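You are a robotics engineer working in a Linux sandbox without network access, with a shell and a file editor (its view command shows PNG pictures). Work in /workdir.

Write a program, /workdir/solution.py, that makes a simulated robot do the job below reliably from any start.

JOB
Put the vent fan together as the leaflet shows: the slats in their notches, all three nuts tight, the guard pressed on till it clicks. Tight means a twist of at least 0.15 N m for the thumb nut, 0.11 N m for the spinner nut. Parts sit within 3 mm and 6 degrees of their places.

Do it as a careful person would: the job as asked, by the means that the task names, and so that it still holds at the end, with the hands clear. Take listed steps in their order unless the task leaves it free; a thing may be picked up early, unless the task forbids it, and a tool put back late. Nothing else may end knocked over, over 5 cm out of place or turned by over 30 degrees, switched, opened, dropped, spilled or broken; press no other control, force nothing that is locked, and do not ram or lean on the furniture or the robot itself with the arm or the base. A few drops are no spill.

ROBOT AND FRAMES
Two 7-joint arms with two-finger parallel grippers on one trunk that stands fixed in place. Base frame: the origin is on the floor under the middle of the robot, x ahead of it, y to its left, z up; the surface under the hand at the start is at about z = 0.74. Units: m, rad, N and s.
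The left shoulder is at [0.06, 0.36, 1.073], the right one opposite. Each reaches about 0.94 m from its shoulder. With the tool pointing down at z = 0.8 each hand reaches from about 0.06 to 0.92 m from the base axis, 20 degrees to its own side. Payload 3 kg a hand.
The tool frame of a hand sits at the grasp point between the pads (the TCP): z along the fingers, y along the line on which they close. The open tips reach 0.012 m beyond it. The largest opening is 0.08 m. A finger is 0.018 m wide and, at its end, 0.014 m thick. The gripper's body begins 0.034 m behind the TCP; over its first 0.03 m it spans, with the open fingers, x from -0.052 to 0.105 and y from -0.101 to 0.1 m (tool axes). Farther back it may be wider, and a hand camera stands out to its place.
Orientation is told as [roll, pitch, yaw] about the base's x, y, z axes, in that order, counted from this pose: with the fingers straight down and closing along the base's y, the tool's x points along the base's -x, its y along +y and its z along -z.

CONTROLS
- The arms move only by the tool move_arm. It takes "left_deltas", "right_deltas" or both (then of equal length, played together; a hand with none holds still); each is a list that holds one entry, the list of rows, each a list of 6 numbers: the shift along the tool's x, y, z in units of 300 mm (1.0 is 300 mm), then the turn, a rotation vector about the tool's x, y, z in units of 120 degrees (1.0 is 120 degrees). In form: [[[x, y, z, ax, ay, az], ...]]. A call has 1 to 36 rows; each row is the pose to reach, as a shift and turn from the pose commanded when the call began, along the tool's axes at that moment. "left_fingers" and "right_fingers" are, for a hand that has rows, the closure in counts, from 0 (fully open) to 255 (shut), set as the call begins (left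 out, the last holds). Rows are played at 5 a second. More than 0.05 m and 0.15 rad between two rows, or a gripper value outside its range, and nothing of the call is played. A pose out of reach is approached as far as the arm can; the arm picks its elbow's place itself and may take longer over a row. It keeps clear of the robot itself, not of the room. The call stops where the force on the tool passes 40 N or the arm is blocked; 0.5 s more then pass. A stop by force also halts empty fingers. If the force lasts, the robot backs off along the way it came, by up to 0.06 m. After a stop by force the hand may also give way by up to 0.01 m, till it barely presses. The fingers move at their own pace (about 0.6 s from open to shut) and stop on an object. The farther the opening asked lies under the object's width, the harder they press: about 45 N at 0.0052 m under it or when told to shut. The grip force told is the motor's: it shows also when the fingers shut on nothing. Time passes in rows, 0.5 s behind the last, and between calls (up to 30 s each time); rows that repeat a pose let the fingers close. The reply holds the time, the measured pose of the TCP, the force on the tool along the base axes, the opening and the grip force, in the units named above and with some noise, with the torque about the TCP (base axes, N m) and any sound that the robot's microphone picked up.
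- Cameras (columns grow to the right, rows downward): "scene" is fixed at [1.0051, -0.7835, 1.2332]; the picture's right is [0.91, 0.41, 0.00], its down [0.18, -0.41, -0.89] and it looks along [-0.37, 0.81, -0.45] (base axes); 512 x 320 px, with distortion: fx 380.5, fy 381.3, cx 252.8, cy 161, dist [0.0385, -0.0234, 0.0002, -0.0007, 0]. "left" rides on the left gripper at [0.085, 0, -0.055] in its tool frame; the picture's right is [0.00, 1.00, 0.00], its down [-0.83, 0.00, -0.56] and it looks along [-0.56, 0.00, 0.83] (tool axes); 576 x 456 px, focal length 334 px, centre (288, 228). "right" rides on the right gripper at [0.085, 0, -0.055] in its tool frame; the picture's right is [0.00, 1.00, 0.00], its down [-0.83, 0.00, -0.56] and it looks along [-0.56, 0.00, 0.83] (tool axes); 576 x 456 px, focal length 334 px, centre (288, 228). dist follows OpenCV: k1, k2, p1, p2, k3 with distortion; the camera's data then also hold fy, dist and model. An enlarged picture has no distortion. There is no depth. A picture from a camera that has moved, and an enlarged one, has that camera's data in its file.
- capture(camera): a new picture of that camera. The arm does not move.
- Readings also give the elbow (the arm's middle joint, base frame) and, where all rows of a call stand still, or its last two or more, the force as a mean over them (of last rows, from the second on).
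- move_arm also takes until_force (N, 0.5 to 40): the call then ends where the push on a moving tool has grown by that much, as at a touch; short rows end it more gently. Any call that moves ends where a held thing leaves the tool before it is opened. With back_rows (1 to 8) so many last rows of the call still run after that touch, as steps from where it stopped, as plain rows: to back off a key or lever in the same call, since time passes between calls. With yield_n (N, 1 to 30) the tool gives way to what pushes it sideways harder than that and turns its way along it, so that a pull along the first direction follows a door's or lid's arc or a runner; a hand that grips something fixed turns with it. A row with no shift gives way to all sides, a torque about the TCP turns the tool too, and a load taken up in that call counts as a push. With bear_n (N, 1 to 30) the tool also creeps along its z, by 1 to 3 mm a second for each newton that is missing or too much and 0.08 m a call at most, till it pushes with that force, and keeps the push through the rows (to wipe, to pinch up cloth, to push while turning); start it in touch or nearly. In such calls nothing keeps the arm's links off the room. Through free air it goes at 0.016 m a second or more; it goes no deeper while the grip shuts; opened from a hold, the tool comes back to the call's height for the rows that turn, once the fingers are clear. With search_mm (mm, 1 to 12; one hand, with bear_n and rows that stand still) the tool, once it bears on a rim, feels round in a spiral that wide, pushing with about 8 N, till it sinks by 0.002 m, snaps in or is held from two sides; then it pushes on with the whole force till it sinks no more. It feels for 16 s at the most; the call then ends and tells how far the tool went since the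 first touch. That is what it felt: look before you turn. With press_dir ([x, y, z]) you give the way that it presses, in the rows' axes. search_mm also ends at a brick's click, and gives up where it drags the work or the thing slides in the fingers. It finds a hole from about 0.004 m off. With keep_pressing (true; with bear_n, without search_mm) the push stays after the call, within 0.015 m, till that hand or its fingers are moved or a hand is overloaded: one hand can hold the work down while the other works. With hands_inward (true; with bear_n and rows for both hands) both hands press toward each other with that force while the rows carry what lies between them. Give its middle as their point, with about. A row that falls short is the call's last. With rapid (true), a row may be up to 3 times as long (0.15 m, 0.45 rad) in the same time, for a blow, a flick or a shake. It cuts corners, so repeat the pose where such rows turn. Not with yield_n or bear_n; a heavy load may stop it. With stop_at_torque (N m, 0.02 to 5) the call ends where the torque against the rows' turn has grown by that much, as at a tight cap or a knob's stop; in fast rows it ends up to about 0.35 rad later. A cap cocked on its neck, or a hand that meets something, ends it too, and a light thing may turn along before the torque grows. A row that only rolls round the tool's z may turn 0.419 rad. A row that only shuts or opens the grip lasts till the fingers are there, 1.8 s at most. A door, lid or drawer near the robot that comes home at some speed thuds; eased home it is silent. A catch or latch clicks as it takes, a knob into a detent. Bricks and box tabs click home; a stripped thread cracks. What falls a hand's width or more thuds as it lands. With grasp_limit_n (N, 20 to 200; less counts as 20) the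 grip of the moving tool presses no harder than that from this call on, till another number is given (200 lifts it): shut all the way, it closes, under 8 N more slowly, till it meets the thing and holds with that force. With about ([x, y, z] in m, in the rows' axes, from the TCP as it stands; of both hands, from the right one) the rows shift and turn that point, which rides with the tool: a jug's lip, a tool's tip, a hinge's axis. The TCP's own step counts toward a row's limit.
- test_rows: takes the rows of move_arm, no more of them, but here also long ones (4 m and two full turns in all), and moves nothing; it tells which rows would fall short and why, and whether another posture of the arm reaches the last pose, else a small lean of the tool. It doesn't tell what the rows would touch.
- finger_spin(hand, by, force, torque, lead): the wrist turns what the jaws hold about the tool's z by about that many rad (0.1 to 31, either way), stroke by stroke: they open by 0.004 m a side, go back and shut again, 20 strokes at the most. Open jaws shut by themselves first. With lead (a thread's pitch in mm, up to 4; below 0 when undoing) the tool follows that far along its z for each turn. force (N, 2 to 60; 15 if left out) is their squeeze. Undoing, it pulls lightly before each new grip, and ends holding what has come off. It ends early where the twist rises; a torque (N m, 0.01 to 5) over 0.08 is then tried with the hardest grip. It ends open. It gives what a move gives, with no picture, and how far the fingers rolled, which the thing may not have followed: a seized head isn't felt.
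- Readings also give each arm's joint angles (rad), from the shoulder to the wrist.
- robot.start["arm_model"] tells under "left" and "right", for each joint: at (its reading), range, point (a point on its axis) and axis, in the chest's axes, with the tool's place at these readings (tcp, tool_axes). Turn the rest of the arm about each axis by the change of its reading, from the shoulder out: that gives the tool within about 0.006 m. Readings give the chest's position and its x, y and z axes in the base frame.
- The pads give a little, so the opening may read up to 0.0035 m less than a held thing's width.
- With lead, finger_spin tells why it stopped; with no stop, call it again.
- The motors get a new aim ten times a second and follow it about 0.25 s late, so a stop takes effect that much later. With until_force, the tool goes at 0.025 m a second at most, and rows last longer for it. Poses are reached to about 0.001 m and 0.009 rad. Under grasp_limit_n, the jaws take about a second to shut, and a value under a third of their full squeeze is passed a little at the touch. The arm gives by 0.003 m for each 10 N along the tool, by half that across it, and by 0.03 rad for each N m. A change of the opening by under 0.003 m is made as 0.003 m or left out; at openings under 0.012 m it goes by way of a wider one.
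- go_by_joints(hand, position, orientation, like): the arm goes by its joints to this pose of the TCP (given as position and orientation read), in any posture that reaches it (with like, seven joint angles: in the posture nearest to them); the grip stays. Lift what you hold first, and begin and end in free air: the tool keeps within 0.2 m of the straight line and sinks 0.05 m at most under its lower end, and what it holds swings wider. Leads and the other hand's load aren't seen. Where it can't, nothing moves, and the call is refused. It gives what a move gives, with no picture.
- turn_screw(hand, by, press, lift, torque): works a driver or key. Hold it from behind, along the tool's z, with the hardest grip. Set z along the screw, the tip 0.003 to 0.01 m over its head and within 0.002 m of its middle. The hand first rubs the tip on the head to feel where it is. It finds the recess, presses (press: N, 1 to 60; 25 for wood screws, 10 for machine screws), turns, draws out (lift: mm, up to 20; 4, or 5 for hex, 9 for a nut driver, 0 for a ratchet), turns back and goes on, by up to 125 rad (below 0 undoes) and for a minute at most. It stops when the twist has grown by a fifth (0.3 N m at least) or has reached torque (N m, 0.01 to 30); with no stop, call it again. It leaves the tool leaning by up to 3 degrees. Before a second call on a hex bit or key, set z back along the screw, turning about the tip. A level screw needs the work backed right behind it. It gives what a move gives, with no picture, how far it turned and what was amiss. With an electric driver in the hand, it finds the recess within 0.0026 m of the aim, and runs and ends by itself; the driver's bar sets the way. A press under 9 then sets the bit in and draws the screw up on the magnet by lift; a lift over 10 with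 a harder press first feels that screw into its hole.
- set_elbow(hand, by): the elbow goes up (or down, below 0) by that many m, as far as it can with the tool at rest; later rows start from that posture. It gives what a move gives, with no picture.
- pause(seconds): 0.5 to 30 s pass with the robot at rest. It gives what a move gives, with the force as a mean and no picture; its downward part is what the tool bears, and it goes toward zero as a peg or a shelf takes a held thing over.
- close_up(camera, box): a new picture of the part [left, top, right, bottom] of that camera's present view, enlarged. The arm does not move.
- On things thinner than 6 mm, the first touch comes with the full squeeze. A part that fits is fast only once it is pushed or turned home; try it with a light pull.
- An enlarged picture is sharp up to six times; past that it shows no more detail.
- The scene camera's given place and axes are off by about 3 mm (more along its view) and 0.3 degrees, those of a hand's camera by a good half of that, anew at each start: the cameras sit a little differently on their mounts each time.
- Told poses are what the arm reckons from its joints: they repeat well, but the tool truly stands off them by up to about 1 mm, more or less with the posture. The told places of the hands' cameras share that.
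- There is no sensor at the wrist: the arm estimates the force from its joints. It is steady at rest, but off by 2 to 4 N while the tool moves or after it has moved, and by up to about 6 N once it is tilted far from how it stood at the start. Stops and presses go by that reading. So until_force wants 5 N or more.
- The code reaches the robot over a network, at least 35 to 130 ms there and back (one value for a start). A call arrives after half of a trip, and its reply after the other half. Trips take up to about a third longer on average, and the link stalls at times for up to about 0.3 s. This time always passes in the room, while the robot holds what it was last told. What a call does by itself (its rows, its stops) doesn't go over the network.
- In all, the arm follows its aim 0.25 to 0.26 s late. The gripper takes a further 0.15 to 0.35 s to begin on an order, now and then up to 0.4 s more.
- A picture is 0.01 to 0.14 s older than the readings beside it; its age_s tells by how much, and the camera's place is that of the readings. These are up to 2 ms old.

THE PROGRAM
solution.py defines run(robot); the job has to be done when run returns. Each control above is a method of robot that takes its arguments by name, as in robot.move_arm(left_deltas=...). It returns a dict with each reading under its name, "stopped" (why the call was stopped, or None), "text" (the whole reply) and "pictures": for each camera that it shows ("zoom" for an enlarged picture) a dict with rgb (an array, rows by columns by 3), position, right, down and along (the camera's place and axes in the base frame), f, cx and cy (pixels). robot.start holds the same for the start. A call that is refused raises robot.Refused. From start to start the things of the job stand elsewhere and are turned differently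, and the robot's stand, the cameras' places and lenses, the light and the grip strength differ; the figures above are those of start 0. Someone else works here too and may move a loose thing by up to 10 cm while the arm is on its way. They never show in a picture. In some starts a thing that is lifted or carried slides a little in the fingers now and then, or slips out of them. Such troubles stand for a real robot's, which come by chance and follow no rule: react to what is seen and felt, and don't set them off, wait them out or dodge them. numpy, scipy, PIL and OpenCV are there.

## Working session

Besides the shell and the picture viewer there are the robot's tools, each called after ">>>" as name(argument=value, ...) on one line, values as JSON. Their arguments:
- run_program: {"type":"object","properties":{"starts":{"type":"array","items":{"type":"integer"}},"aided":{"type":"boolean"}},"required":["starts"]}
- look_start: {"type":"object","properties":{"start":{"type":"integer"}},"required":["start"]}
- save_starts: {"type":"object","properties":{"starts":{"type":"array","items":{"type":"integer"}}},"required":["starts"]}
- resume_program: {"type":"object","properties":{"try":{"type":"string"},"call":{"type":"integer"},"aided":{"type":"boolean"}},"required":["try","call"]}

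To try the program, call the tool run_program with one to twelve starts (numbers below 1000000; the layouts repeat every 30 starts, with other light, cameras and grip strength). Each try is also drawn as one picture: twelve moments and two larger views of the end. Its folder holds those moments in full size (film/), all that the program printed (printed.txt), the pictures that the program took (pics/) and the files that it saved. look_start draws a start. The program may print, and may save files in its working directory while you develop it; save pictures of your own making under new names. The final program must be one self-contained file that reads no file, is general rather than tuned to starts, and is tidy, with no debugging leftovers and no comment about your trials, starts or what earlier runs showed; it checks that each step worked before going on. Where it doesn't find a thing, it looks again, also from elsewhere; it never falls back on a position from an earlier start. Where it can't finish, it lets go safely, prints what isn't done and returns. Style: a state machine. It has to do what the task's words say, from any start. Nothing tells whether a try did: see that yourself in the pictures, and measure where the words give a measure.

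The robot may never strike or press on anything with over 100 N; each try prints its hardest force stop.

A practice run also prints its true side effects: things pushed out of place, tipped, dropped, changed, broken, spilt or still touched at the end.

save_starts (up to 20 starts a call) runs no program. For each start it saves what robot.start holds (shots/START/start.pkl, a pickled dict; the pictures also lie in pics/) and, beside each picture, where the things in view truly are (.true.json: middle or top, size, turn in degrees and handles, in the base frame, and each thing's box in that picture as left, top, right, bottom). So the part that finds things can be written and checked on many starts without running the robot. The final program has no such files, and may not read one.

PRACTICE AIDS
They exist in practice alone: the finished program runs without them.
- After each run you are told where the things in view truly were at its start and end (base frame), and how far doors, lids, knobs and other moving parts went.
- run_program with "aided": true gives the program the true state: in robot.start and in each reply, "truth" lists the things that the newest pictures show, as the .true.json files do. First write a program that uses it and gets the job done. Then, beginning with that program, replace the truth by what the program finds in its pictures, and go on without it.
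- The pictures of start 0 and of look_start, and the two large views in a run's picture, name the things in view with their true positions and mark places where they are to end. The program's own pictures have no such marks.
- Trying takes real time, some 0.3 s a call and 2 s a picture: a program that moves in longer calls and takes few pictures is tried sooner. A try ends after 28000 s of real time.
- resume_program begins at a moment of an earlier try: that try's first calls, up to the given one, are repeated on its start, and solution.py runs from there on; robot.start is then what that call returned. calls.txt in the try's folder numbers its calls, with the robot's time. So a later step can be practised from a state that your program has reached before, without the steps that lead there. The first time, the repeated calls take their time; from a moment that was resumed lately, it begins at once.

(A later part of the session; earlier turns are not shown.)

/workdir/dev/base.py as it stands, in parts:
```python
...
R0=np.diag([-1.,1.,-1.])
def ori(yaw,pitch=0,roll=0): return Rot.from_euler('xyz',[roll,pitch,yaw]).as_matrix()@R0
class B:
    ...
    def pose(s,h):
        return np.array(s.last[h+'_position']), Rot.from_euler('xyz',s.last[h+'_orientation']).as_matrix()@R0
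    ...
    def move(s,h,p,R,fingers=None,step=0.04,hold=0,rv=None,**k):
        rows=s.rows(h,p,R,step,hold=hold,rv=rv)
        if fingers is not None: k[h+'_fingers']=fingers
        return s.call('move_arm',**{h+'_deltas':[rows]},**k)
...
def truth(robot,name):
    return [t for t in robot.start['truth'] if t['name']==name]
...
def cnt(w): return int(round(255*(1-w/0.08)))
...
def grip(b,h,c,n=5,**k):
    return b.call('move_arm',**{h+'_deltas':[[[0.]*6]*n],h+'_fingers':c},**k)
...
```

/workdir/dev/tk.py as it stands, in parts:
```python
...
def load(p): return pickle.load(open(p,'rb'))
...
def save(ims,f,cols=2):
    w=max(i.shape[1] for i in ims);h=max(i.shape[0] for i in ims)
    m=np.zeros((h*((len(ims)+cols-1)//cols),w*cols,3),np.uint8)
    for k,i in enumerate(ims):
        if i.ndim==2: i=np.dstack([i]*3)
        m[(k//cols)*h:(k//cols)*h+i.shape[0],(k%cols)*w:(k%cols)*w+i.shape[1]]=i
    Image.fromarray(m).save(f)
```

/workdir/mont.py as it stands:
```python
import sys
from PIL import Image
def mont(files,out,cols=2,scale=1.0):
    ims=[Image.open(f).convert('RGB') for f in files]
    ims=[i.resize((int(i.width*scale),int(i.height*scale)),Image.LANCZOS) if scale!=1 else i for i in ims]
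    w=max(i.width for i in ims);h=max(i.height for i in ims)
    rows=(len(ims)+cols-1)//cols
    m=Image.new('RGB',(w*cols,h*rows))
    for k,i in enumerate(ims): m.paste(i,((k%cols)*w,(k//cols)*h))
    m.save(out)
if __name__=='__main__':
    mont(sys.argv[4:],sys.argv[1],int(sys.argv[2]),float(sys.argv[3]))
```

View /workdir/pics/m.png

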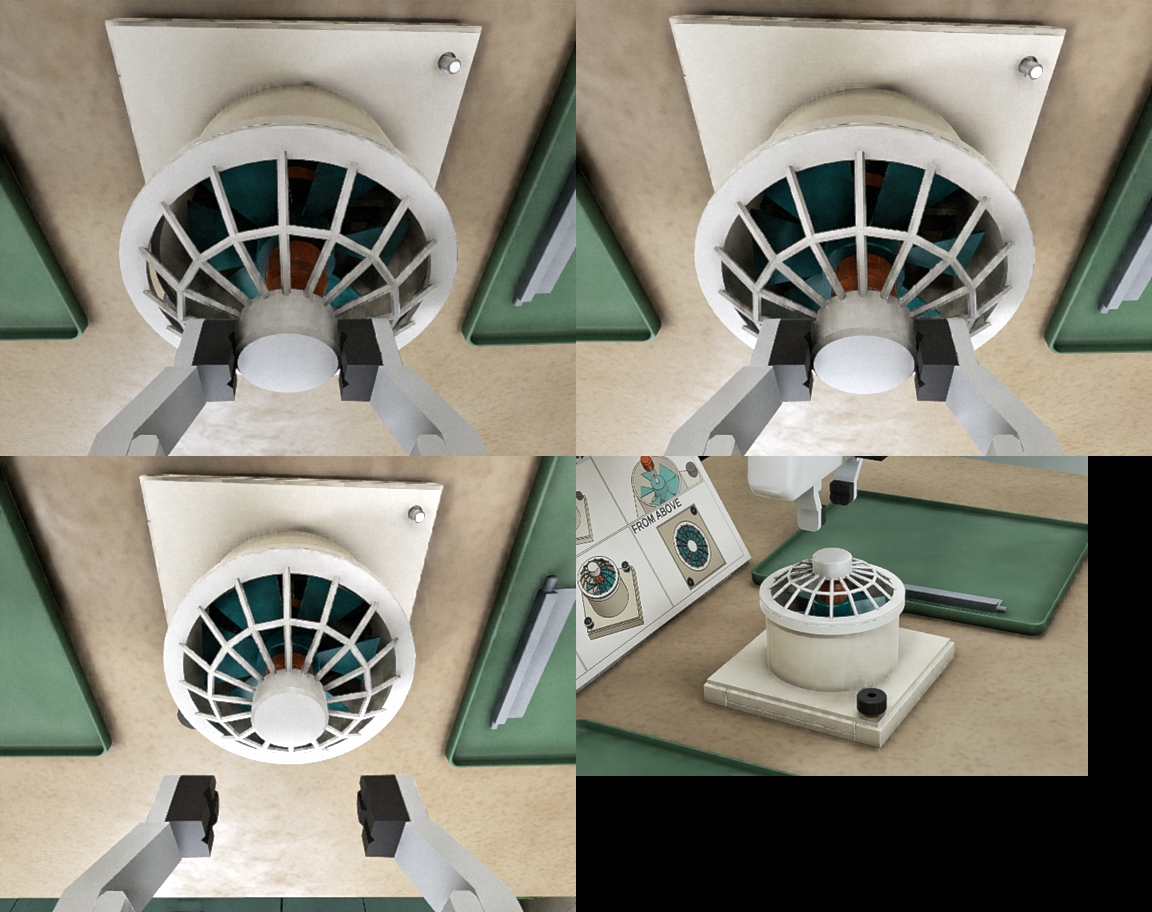

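```bash
cd /workdir; cat > dev/lay.py <<'EOF'
import json,glob,numpy as np,cv2
ims=[]
for s in range(15):
    th={}
    for f in glob.glob(f'shots/{s}/pics/*.true.json'):
        for t in json.load(open(f))['things']: th[(t['name'],tuple(t['centre']))]=t
    im=np.full((330,400,3),255,np.uint8)
    P=lambda x,y:(int(200-y*330),int(325-x*330))
    for t in th.values():
        c=np.array(t['centre'][:2]);a=np.radians(t['yaw']);R=np.array([[np.cos(a),-np.sin(a)],[np.sin(a),np.cos(a)]])
        pts=[P(*(c+R@(np.array(k)*t['size'][:2])/2)) for k in((1,1),(1,-1),(-1,-1),(-1,1))]
        cv2.polylines(im,[np.array(pts)],True,(200,0,0) if 'frame' in t['name'] else (0,120,0) if 'tray' in t['name'] else (0,0,0),1)
        if 'frame' in t['name']:
            u=np.array([np.cos(a-np.pi/2),np.sin(a-np.pi/2)]);v=np.array([-u[1],u[0]])
            for k in(1,-1): cv2.circle(im,P(*(c+k*0.066*(u-v))),2,(200,0,0),-1)
            cv2.line(im,P(*(c+.07*u+.03*v)),P(*(c+.07*u-.03*v)),(255,0,0),3)
    for y in(.36,-.36): cv2.circle(im,P(.06,y),int(.8*330),(0,0,255),1)
    cv2.putText(im,str(s),(5,20),0,.7,(0,0,0))
    ims.append(im)
    print(s,[(t['name'][:12],t['centre'][:2],t['yaw']) for t in th.values() if any(k in t['name'] for k in('frame','tray','leaflet'))],len(th))
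import sys;sys.path.insert(0,'dev');import tk
tk.save(ims,'pics/lay.png',4)
EOF
python dev/lay.py
```

```text
0 [('louvre frame', [0.644, -0.014], 90.0), ('fan leaflet', [0.372, -0.037], 89.0), ('fan housing ', [0.64, -0.295], 90.0), ('slat tray', [0.641, 0.255], 92.0)] 14
1 [('louvre frame', [0.667, 0.037], 96.0), ('fan leaflet', [0.428, 0.026], 90.0), ('fan housing ', [0.69, -0.245], 90.0), ('slat tray', [0.69, 0.285], 90.0)] 14
2 [('louvre frame', [0.61, 0.02], 90.0), ('slat tray', [0.596, 0.282], 85.0), ('fan housing ', [0.59, -0.245], 90.0), ('fan leaflet', [0.309, -0.007], 90.0)] 14
3 [('louvre frame', [0.536, -0.001], -5.0), ('slat tray', [0.598, 0.295], 88.0), ('fan housing ', [0.581, -0.253], 93.0), ('fan leaflet', [0.315, 0.056], 90.0)] 14
4 [('louvre frame', [0.592, -0.058], 102.0), ('fan housing ', [0.58, -0.376], 92.0), ('fan leaflet', [0.318, -0.09], 91.0), ('slat tray', [0.597, 0.2], 88.0)] 14
5 [('louvre frame', [0.646, 0.097], 94.0), ('slat tray', [0.66, 0.338], 94.0), ('fan housing ', [0.63, -0.199], 90.0), ('fan leaflet', [0.374, 0.038], 90.0)] 14
6 [('louvre frame', [0.602, -0.059], 95.0), ('slat tray', [0.59, 0.185], 90.0), ('fan leaflet', [0.316, -0.191], 88.0), ('fan housing ', [0.584, -0.353], 89.0)] 14
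7 [('louvre frame', [0.596, -0.011], 93.0), ('fan leaflet', [0.309, -0.045], 90.0), ('fan housing ', [0.584, -0.309], 87.0), ('slat tray', [0.597, 0.246], 96.0)] 14
8 [('louvre frame', [0.643, -0.039], -9.0), ('fan housing ', [0.69, -0.295], 90.0), ('fan leaflet', [0.418, -0.046], 89.0), ('slat tray', [0.697, 0.249], 88.0)] 14
9 [('louvre frame', [0.593, -0.04], 68.0), ('slat tray', [0.647, 0.236], 94.0), ('fan housing ', [0.633, -0.301], 90.0), ('fan leaflet', [0.366, -0.061], 89.0)] 14
10 [('louvre frame', [0.76, 0.07], 90.0), ('slat tray', [0.748, 0.326], 85.0), ('fan leaflet', [0.463, 0.061], 92.0)] 13
11 [('louvre frame', [0.691, 0.044], 95.0), ('fan leaflet', [0.422, 0.002], 89.0), ('fan housing ', [0.69, -0.256], 90.0), ('slat tray', [0.694, 0.284], 92.0)] 14
12 [('louvre frame', [0.735, -0.021], 96.0), ('fan leaflet', [0.467, -0.058], 91.0), ('slat tray', [0.759, 0.246], 90.0)] 13
13 [('louvre frame', [0.685, -0.075], 84.0), ('fan leaflet', [0.461, -0.022], 90.0), ('fan housing ', [0.727, -0.317], 91.0)] 13
14 [('louvre frame', [0.6, 0.089], 90.0), ('fan leaflet', [0.307, -0.004], 90.0), ('slat tray', [0.593, 0.352], 89.0), ('fan housing ', [0.575, -0.203], 89.0)] 14
```

View /workdir/pics/lay.png

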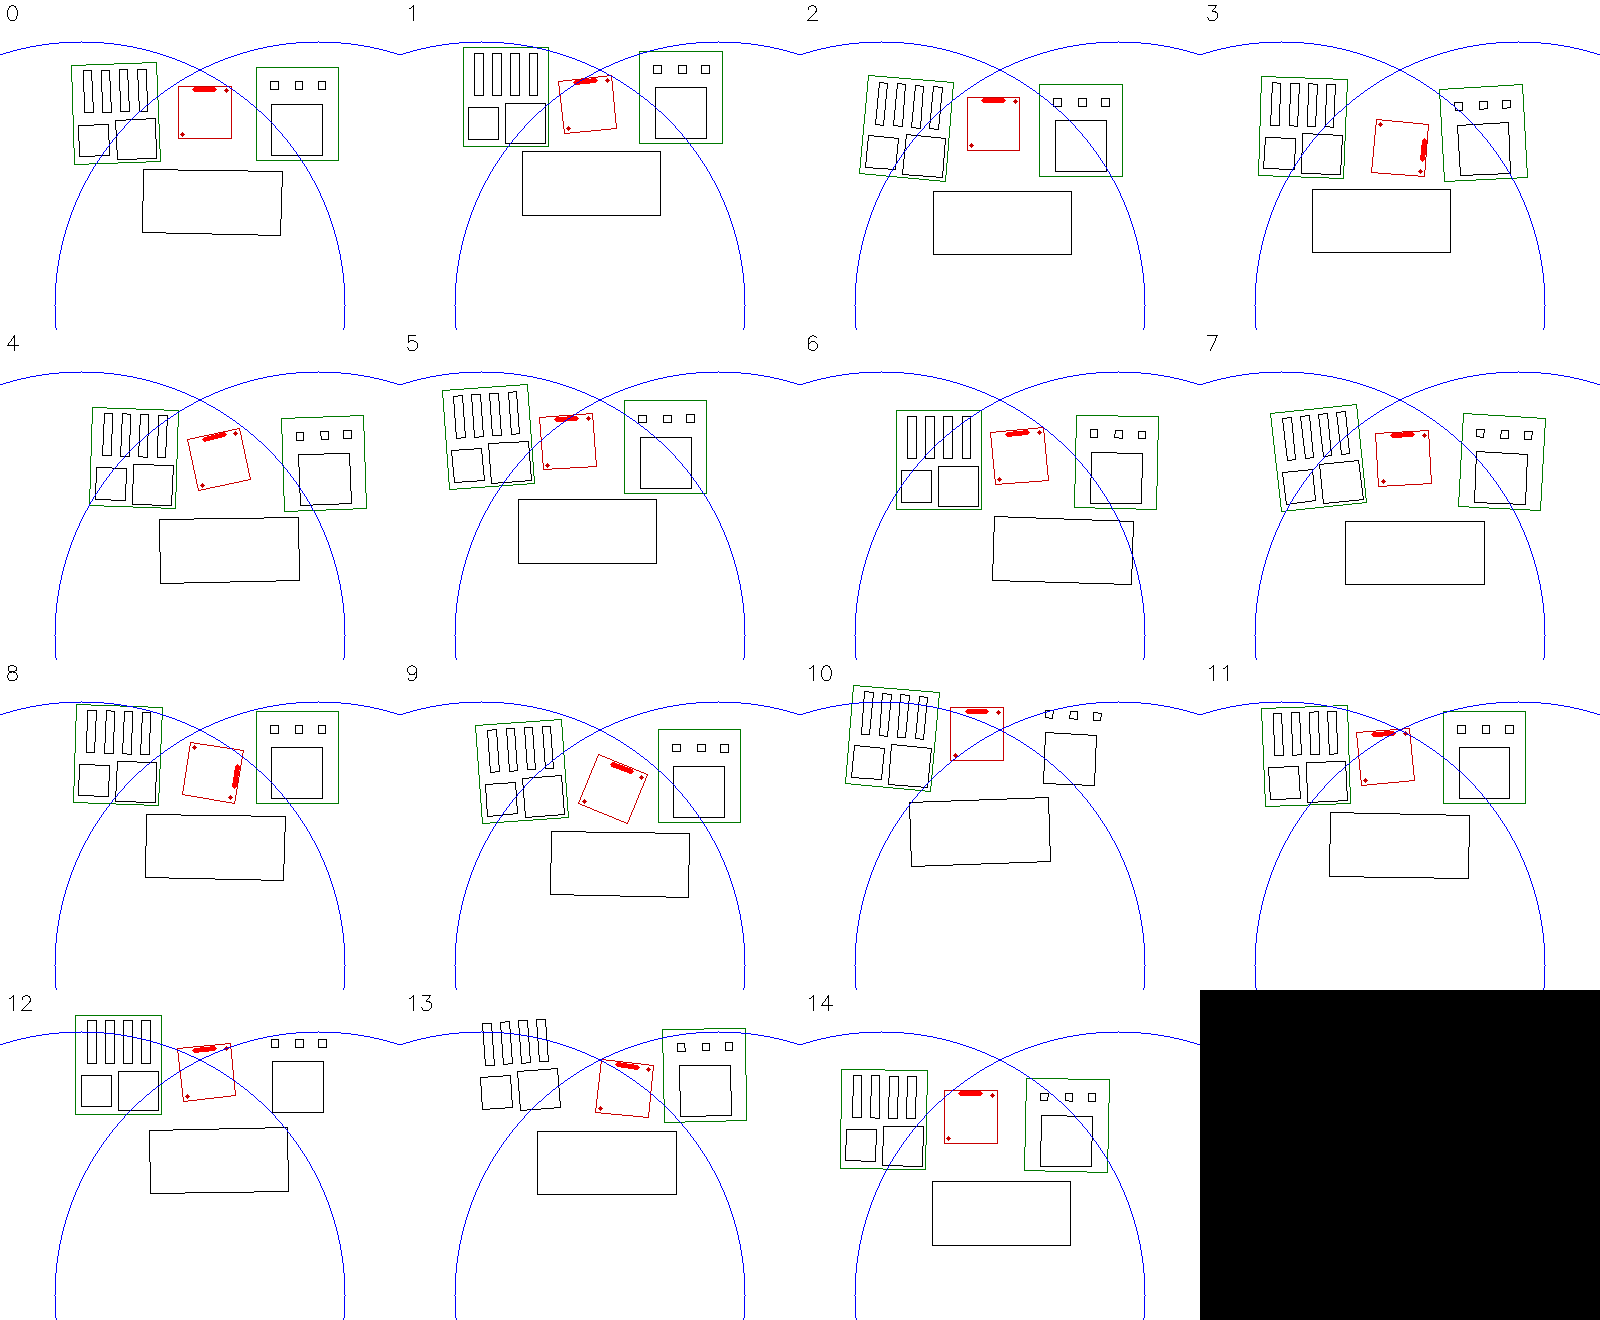

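```bash
cd /workdir; python mont.py pics/m.png 5 0.55 $(for s in 0 1 2 3 4 5 6 7 8 9 10 11 12 13 14; do echo shots/$s/pics/000_right.png; done); python - <<'EOF'
import pickle,numpy as np,sys
sys.path.insert(0,'dev')
from base import *
for s in range(15):
    st=pickle.load(open(f'shots/{s}/start.pkl','rb'))
    for h in('left','right'):
        p=st['pictures'][h];R=Rot.from_euler('xyz',st[h+'_orientation']).as_matrix()@R0
        print(s,h,np.round(R.T@(np.array(p['position'])-st[h+'_position']),4),np.round(R.T@p['along'],4),p['f'],p['cx'],p['cy'],st[h+'_opening'],st[h+'_position'],[k for k in p if k not in('rgb','position','right','down','along','f','cx','cy')])
EOF
```

```text
0 left [ 0.085   0.0009 -0.0548] [-5.626e-01 -7.000e-04  8.267e-01] 333.6 288.0 228.0 0.0799 [0.5516, 0.4275, 1.0387] ['age_s']
0 right [ 0.0845  0.     -0.0548] [-5.629e-01  4.000e-04  8.266e-01] 333.6 288.0 228.0 0.0799 [0.5294, -0.1001, 1.0001] ['age_s']
1 left [ 0.0857 -0.0005 -0.0549] [-5.634e-01 -7.000e-04  8.263e-01] 333.6 288.0 228.0 0.08 [0.5083, 0.2914, 1.0646] ['age_s']
1 right [ 0.0856  0.0004 -0.055 ] [-5.636e-01 -4.000e-04  8.260e-01] 333.6 288.0 228.0 0.08 [0.546, -0.0989, 1.0418] ['age_s']
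2 left [ 0.0848 -0.0011 -0.0548] [-0.5612 -0.0017  0.8277] 333.6 288.0 228.0 0.08 [0.4934, 0.3023, 1.0086] ['age_s']
2 right [ 0.0861 -0.0003 -0.0549] [-0.562  -0.002   0.8272] 333.6 288.0 228.0 0.08 [0.5964, -0.1197, 1.0495] ['age_s']
3 left [ 0.0861  0.0006 -0.0545] [-5.621e-01 -2.000e-04  8.271e-01] 333.6 288.0 228.0 0.0801 [0.5234, 0.3337, 1.0367] ['age_s']
3 right [ 0.085   0.0009 -0.0548] [-5.625e-01  3.000e-04  8.268e-01] 333.6 288.0 228.0 0.0801 [0.6615, -0.121, 1.0683] ['age_s']
4 left [ 0.0859  0.0007 -0.0552] [-0.5631  0.0015  0.8264] 333.6 288.0 228.0 0.0799 [0.5152, 0.3033, 1.0781] ['age_s']
4 right [ 0.0849  0.0007 -0.055 ] [-5.627e-01  3.000e-04  8.266e-01] 333.6 288.0 228.0 0.0799 [0.543, -0.2219, 0.9941] ['age_s']
5 left [ 0.0848 -0.0008 -0.0547] [-0.5632  0.      0.8264] 333.6 288.0 228.0 0.08 [0.5057, 0.4398, 0.9952] ['age_s']
5 right [ 0.0856 -0.0005 -0.0548] [-5.629e-01  2.000e-04  8.265e-01] 333.6 288.0 228.0 0.08 [0.638, -0.1067, 1.0854] ['age_s']
6 left [ 0.0858  0.0005 -0.0551] [-0.5618 -0.0016  0.8273] 333.6 288.0 228.0 0.08 [0.566, 0.2586, 0.9945] ['age_s']
6 right [ 0.0846  0.0005 -0.0549] [-0.5628 -0.0024  0.8266] 333.6 288.0 228.0 0.08 [0.5218, -0.2035, 1.0134] ['age_s']
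7 left [ 0.0845 -0.0006 -0.0546] [-5.613e-01  5.000e-04  8.276e-01] 333.6 288.0 228.0 0.0799 [0.4177, 0.3005, 1.0795] ['age_s']
7 right [ 0.0856 -0.0003 -0.0546] [-5.614e-01  4.000e-04  8.276e-01] 333.6 288.0 228.0 0.0799 [0.5354, -0.1481, 0.9931] ['age_s']
8 left [ 0.0855  0.0007 -0.055 ] [-0.5619  0.0012  0.8272] 333.6 288.0 228.0 0.08 [0.4961, 0.2899, 1.0554] ['age_s']
8 right [ 0.0844  0.0004 -0.0551] [-5.614e-01  5.000e-04  8.275e-01] 333.6 288.0 228.0 0.08 [0.6264, -0.1974, 0.98] ['age_s']
9 left [ 0.0841  0.0004 -0.0547] [-5.628e-01 -7.000e-04  8.267e-01] 333.6 288.0 228.0 0.08 [0.545, 0.2953, 1.0019] ['age_s']
9 right [ 0.0847 -0.0005 -0.0547] [-5.616e-01  2.000e-04  8.275e-01] 333.6 288.0 228.0 0.08 [0.6606, -0.1842, 1.0576] ['age_s']
10 left [ 0.0843  0.0007 -0.0549] [-0.5634 -0.001   0.8263] 333.6 288.0 228.0 0.08 [0.5119, 0.4611, 1.0129] ['age_s']
10 right [ 0.0846 -0.0006 -0.0549] [-5.623e-01 -1.000e-04  8.269e-01] 333.6 288.0 228.0 0.08 [0.4255, -0.5668, 0.9973] ['age_s']
11 left [ 0.0854 -0.001  -0.0549] [-5.618e-01  2.000e-04  8.273e-01] 333.6 288.0 228.0 0.08 [0.4766, 0.2638, 1.0636] ['age_s']
11 right [ 0.0855  0.0005 -0.0547] [-5.618e-01 -4.000e-04  8.272e-01] 333.6 288.0 228.0 0.08 [0.5762, -0.1345, 1.086] ['age_s']
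12 left [ 0.0857 -0.0002 -0.0547] [-5.632e-01  3.000e-04  8.263e-01] 333.6 288.0 228.0 0.08 [0.4806, 0.2706, 1.0773] ['age_s']
12 right [ 0.0853  0.0006 -0.0549] [-5.626e-01  2.000e-04  8.267e-01] 333.6 288.0 228.0 0.08 [0.4016, -0.6042, 0.9843] ['age_s']
13 left [ 0.0838 -0.0001 -0.0547] [-0.5604 -0.0009  0.8282] 333.6 288.0 228.0 0.0801 [0.3332, 0.6784, 0.9791] ['age_s']
13 right [ 0.0851 -0.0006 -0.0549] [-5.612e-01 -6.000e-04  8.277e-01] 333.6 288.0 228.0 0.0801 [0.6031, -0.1643, 1.0451] ['age_s']
14 left [ 0.0857 -0.0003 -0.0549] [-0.5613 -0.0013  0.8276] 333.6 288.0 228.0 0.08 [0.4587, 0.4408, 0.9972] ['age_s']
14 right [ 0.0855  0.0003 -0.0551] [-5.612e-01 -6.000e-04  8.278e-01] 333.6 288.0 228.0 0.08 [0.408, -0.0469, 1.0757] ['age_s']
```

View /workdir/pics/m.png

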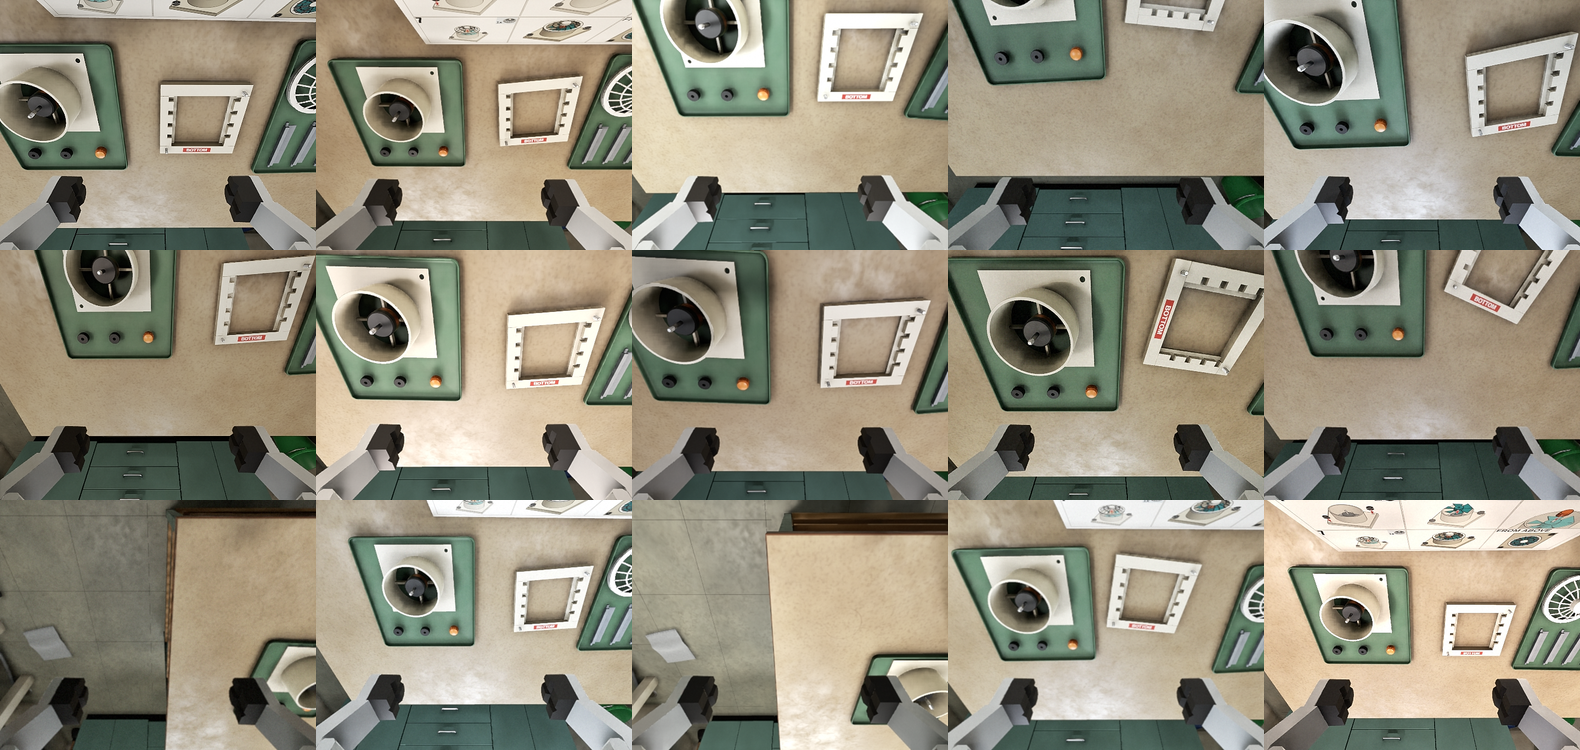

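```bash
cd /workdir; python - <<'EOF'
import pickle,numpy as np,sys,cv2
sys.path.insert(0,'dev')
from base import *
import tk
ims=[]
for s in range(15):
    st=pickle.load(open(f'shots/{s}/start.pkl','rb'))
    for h in('left','right'):
        im=st['pictures'][h]['rgb']
        a=np.hstack([im[310:415,80:170],im[310:415,406:496]])
        a=cv2.resize(a,None,fx=1.7,fy=1.7,interpolation=cv2.INTER_CUBIC)
        a[17,::3]=(255,0,0);a[::3,102]=(255,0,0);a[::3,204]=(255,0,0)
        ims.append(a)
tk.save(ims,'pics/m.png',5)
EOF
```

```text
(no output)
```

View /workdir/pics/m.png

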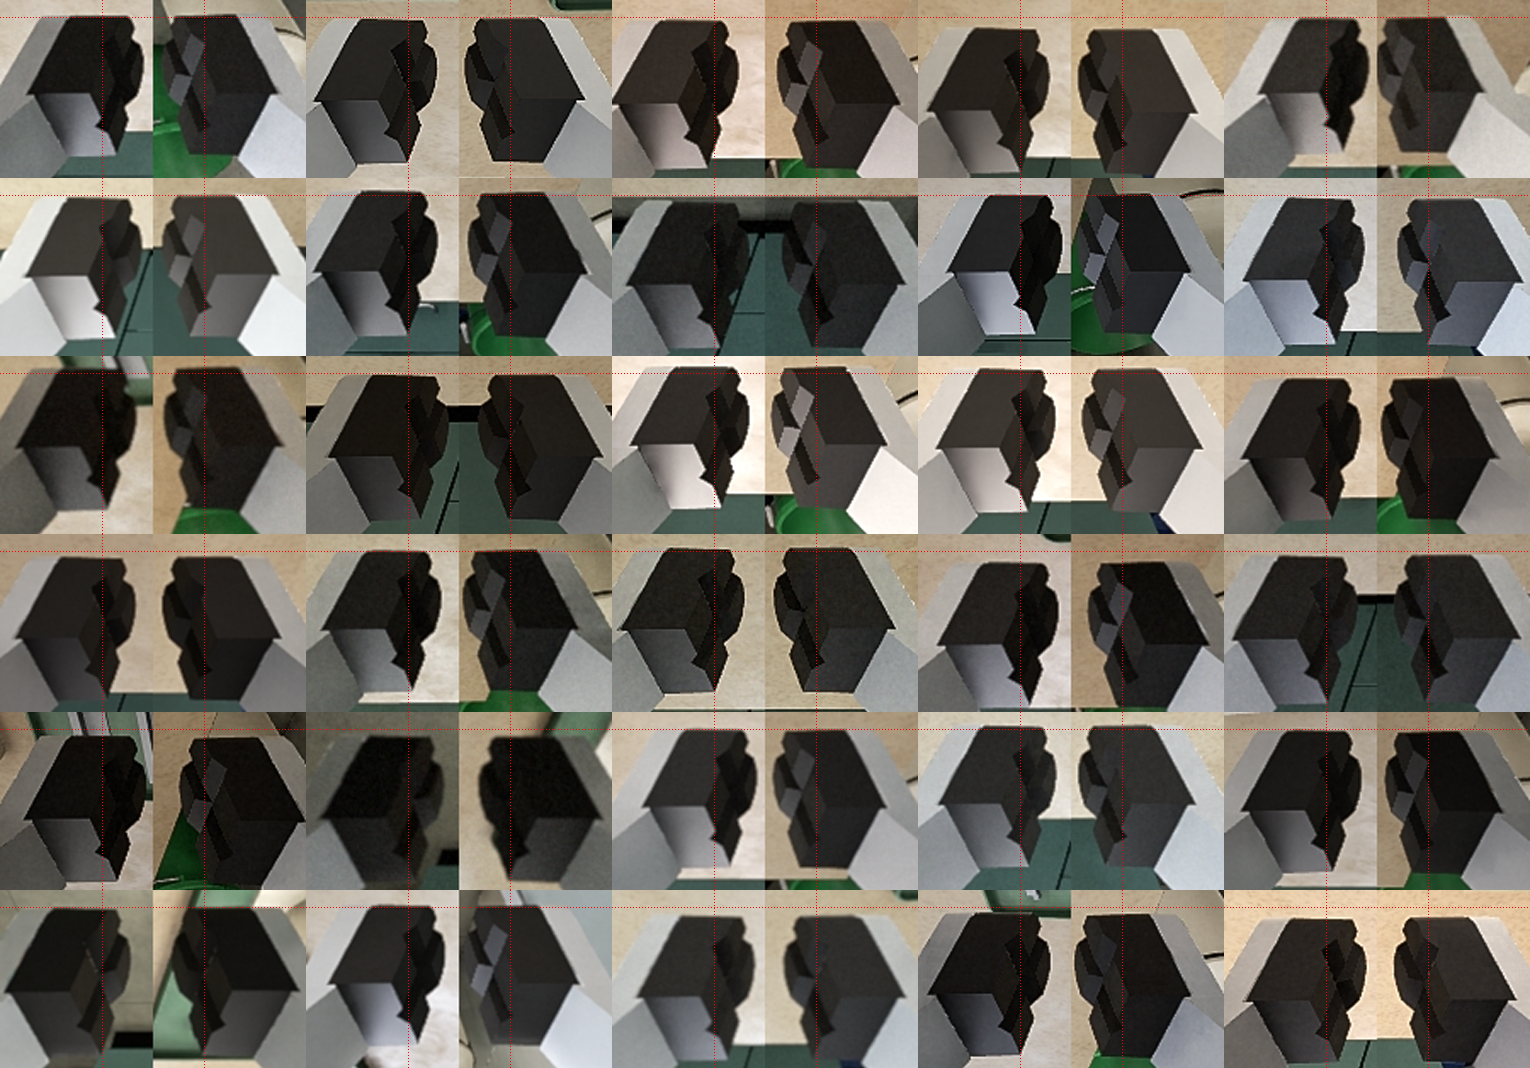

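```bash
cd /workdir; python - <<'EOF'
import pickle,numpy as np
st=pickle.load(open('shots/0/start.pkl','rb'))
print(st.keys())
import json
print(json.dumps(st['arm_model'])[:2500])
print(st['text'])
EOF
cd dev; cat > e12.py <<'EOF'
def snap(b,cam,name,box=None):
    r=b.r.capture(camera=cam) if box is None else b.r.close_up(camera=cam,box=box)
    p=dict(r['pictures'][cam if box is None else 'zoom'])
    p['reply']={k:v for k,v in r.items() if k!='pictures'}; p['last']={k:v for k,v in b.last.items() if k!='pictures'}
    pickle.dump(p,open(name+'.pkl','wb'))
def run(robot):
    b=B(robot)
    print('wall',time.time())
    fr=truth(robot,'louvre frame')[0]; F=np.array(fr['centre'][:2]); lf=truth(robot,'fan leaflet')[0]['centre'][0]+0.096
    park={'left':[0.48,0.42,1.0],'right':[0.45,-0.48,1.0]}
    for h in park:
        p,R=b.pose(h); b.move(h,[p[0],p[1],max(p[2],1.03)],R); b.move(h,[*park[h][:2],1.03],ori(0)); b.move(h,park[h],ori(0))
    for h,sg in(('right',-1),('left',1)):
        b.move(h,[lf+0.12,F[1]+sg*0.25,1.03],ori(0),hold=1); snap(b,h,h+'_over')
        b.move(h,[F[0]-0.03,F[1],0.92],ori(0),hold=1)
        for i,yaw in enumerate((0,-sg*90,-sg*180,-sg*90,0,sg*70)):
            R=ori(np.radians(yaw))
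            b.move(h,[F[0]-0.03,F[1],0.88],R,hold=2); snap(b,h,f'{h}_cal{i}')
        b.move(h,[F[0]-0.03,F[1],0.88],ori(0),hold=2)
        for w in(0.08,0.04,0.02):
            grip(b,h,cnt(w),3); snap(b,h,f'{h}_fing{int(w*1000)}',[288-125 if w<0.06 else 60,270,288+125 if w<0.06 else 516,456])
        b.move(h,[lf+0.12,F[1]+sg*0.25,1.0],ori(0)); b.move(h,park[h],ori(0))
    # clearance
    C=np.array([max(lf+0.133,0.6),0.0])
    b.move('right',[C[0],C[1]-0.2,0.9],ori(1.57));b.move('right',[C[0],C[1]-0.093,0.86],ori(1.57))
    b.move('left',[C[0],C[1]+0.3,0.9],ori(-1.57))
    for ryaw in(58,90,122):
      b.move('right',[C[0],C[1]-0.093,0.86],ori(np.radians(ryaw)))
      for lyaw in(-90,90):
        for tilt in(0,10,20,30):
            R=Rot.from_rotvec([-np.radians(tilt),0,0]).as_matrix()@ori(np.radians(lyaw))
            p0,Rc=b.pose('left')
            rv=Rot.from_matrix(Rc.T@R).as_rotvec()
            rows=[[*(Rc.T@(np.array([C[0],C[1]+y,0.83])-p0)/0.3),*(rv/(2*np.pi/3))] for y in np.arange(0.2,0.0,-0.01)]
            t=robot.test_rows(left_deltas=[[[float(x) for x in r] for r in rows]])['text']
            print('CLEAR',ryaw,lyaw,tilt,[l for l in t.split('\n') if 'row' in l][0][:160])
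    print('wall',time.time())
EOF
cat base.py e12.py > ../solution.py
```

```text
dict_keys(['stopped', 'text', 'time_s', 'left_position', 'left_orientation', 'left_ft_force', 'left_ft_torque', 'left_opening', 'left_gripper_force', 'left_joint angles', 'left_elbow', 'right_position', 'right_orientation', 'right_ft_force', 'right_ft_torque', 'right_opening', 'right_gripper_force', 'right_joint angles', 'right_elbow', 'chest position', 'chest axes', 'pictures', 'arm_model'])
{"left": {"at": [-0.14172, -0.11537, 0.00489, 2.29109, 0.00105, 0.96569, -0.13631], "range": [[-2.86234, 2.86234], [-1.72788, 1.72788], [-2.86234, 2.86234], [0.10472, 3.03687], [-2.86234, 2.86234], [-0.57596, 3.12414], [-3.64774, 2.07694]], "point": [[0.06, 0.36, 0.0], [0.06, 0.36, 0.0], [0.024, 0.3549, 0.3139], [0.1052, 0.366, 0.3234], [0.4645, 0.4156, 0.1729], [0.4645, 0.4156, 0.1729], [0.5517, 0.4277, 0.0659]], "axis": [[0.0, 0.0, -1.0], [-0.1412, 0.99, 0.0], [0.1139, 0.0163, -0.9934], [-0.1365, 0.9906, 0.0006], [-0.8148, -0.1126, 0.5687], [-0.1371, 0.9906, -0.0003], [-0.0002, 0.0003, 1.0]], "slides": [false, false, false, false, false, false, false], "tcp": [0.5518, 0.4276, -0.0341], "tool_axes": [[-1.0, -0.0012, -0.0002], [-0.0012, 1.0, -0.0003], [0.0002, -0.0003, -1.0]]}, "right": {"at": [0.42429, 0.04992, 0.08168, 2.20156, -0.00489, 0.88959, 0.50946], "range": [[-2.86234, 2.86234], [-1.72788, 1.72788], [-2.86234, 2.86234], [0.10472, 3.03687], [-2.86234, 2.86234], [-0.57596, 3.12414], [-3.64774, 2.07694]], "point": [[0.06, -0.36, 0.0], [0.06, -0.36, 0.0], [0.0744, -0.3535, 0.3156], [0.1465, -0.3136, 0.3115], [0.4526, -0.1431, 0.134], [0.4526, -0.1431, 0.134], [0.5295, -0.1002, 0.027]], "axis": [[0.0, 0.0, 1.0], [-0.4117, 0.9113, 0.0], [0.0455, 0.0206, 0.9988], [-0.4846, 0.8747, 0.0041], [0.6786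, 0.3789, -0.6293], [-0.4873, 0.8732, 0.0003], [0.0005, 0.0006, -1.0]], "slides": [false, false, false, false, false, false, false], "tcp": [0.5295, -0.1001, -0.073], "tool_axes": [[-1.0, 0.0005, -0.0005], [0.0005, 1.0, 0.0006], [0.0005, 0.0006, -1.0]]}}
time_s: 0.0
left_position: [0.5516, 0.4275, 1.0387]
left_orientation: [0.0, 0.0, 0.002]
left_ft_force: [0.0, 0.0, 0.0]
left_ft_torque: [-0.01, 0.0, -0.01]
left_opening: 0.0799
left_gripper_force: 0.2
left_joint angles: [-0.141, -0.115, 0.005, 2.292, 0.002, 0.965, -0.136]
left_elbow: [0.1051, 0.366, 1.396]
right_position: [0.5294, -0.1001, 1.0001]
right_orientation: [0.0, 0.0, 0.0]
right_ft_force: [-0.1, 0.1, -0.1]
right_ft_torque: [-0.01, -0.01, 0.0]
right_opening: 0.0799
right_gripper_force: 0.1
right_joint angles: [0.424, 0.051, 0.082, 2.201, -0.005, 0.89, 0.51]
right_elbow: [0.1461, -0.314, 1.3841]
chest position: [-0.0002, 0.0, 1.0731]
chest axes: [[1.0, 0.0, 0.0], [0.0, 1.0, 0.0], [0.0, 0.0, 1.0]]
```

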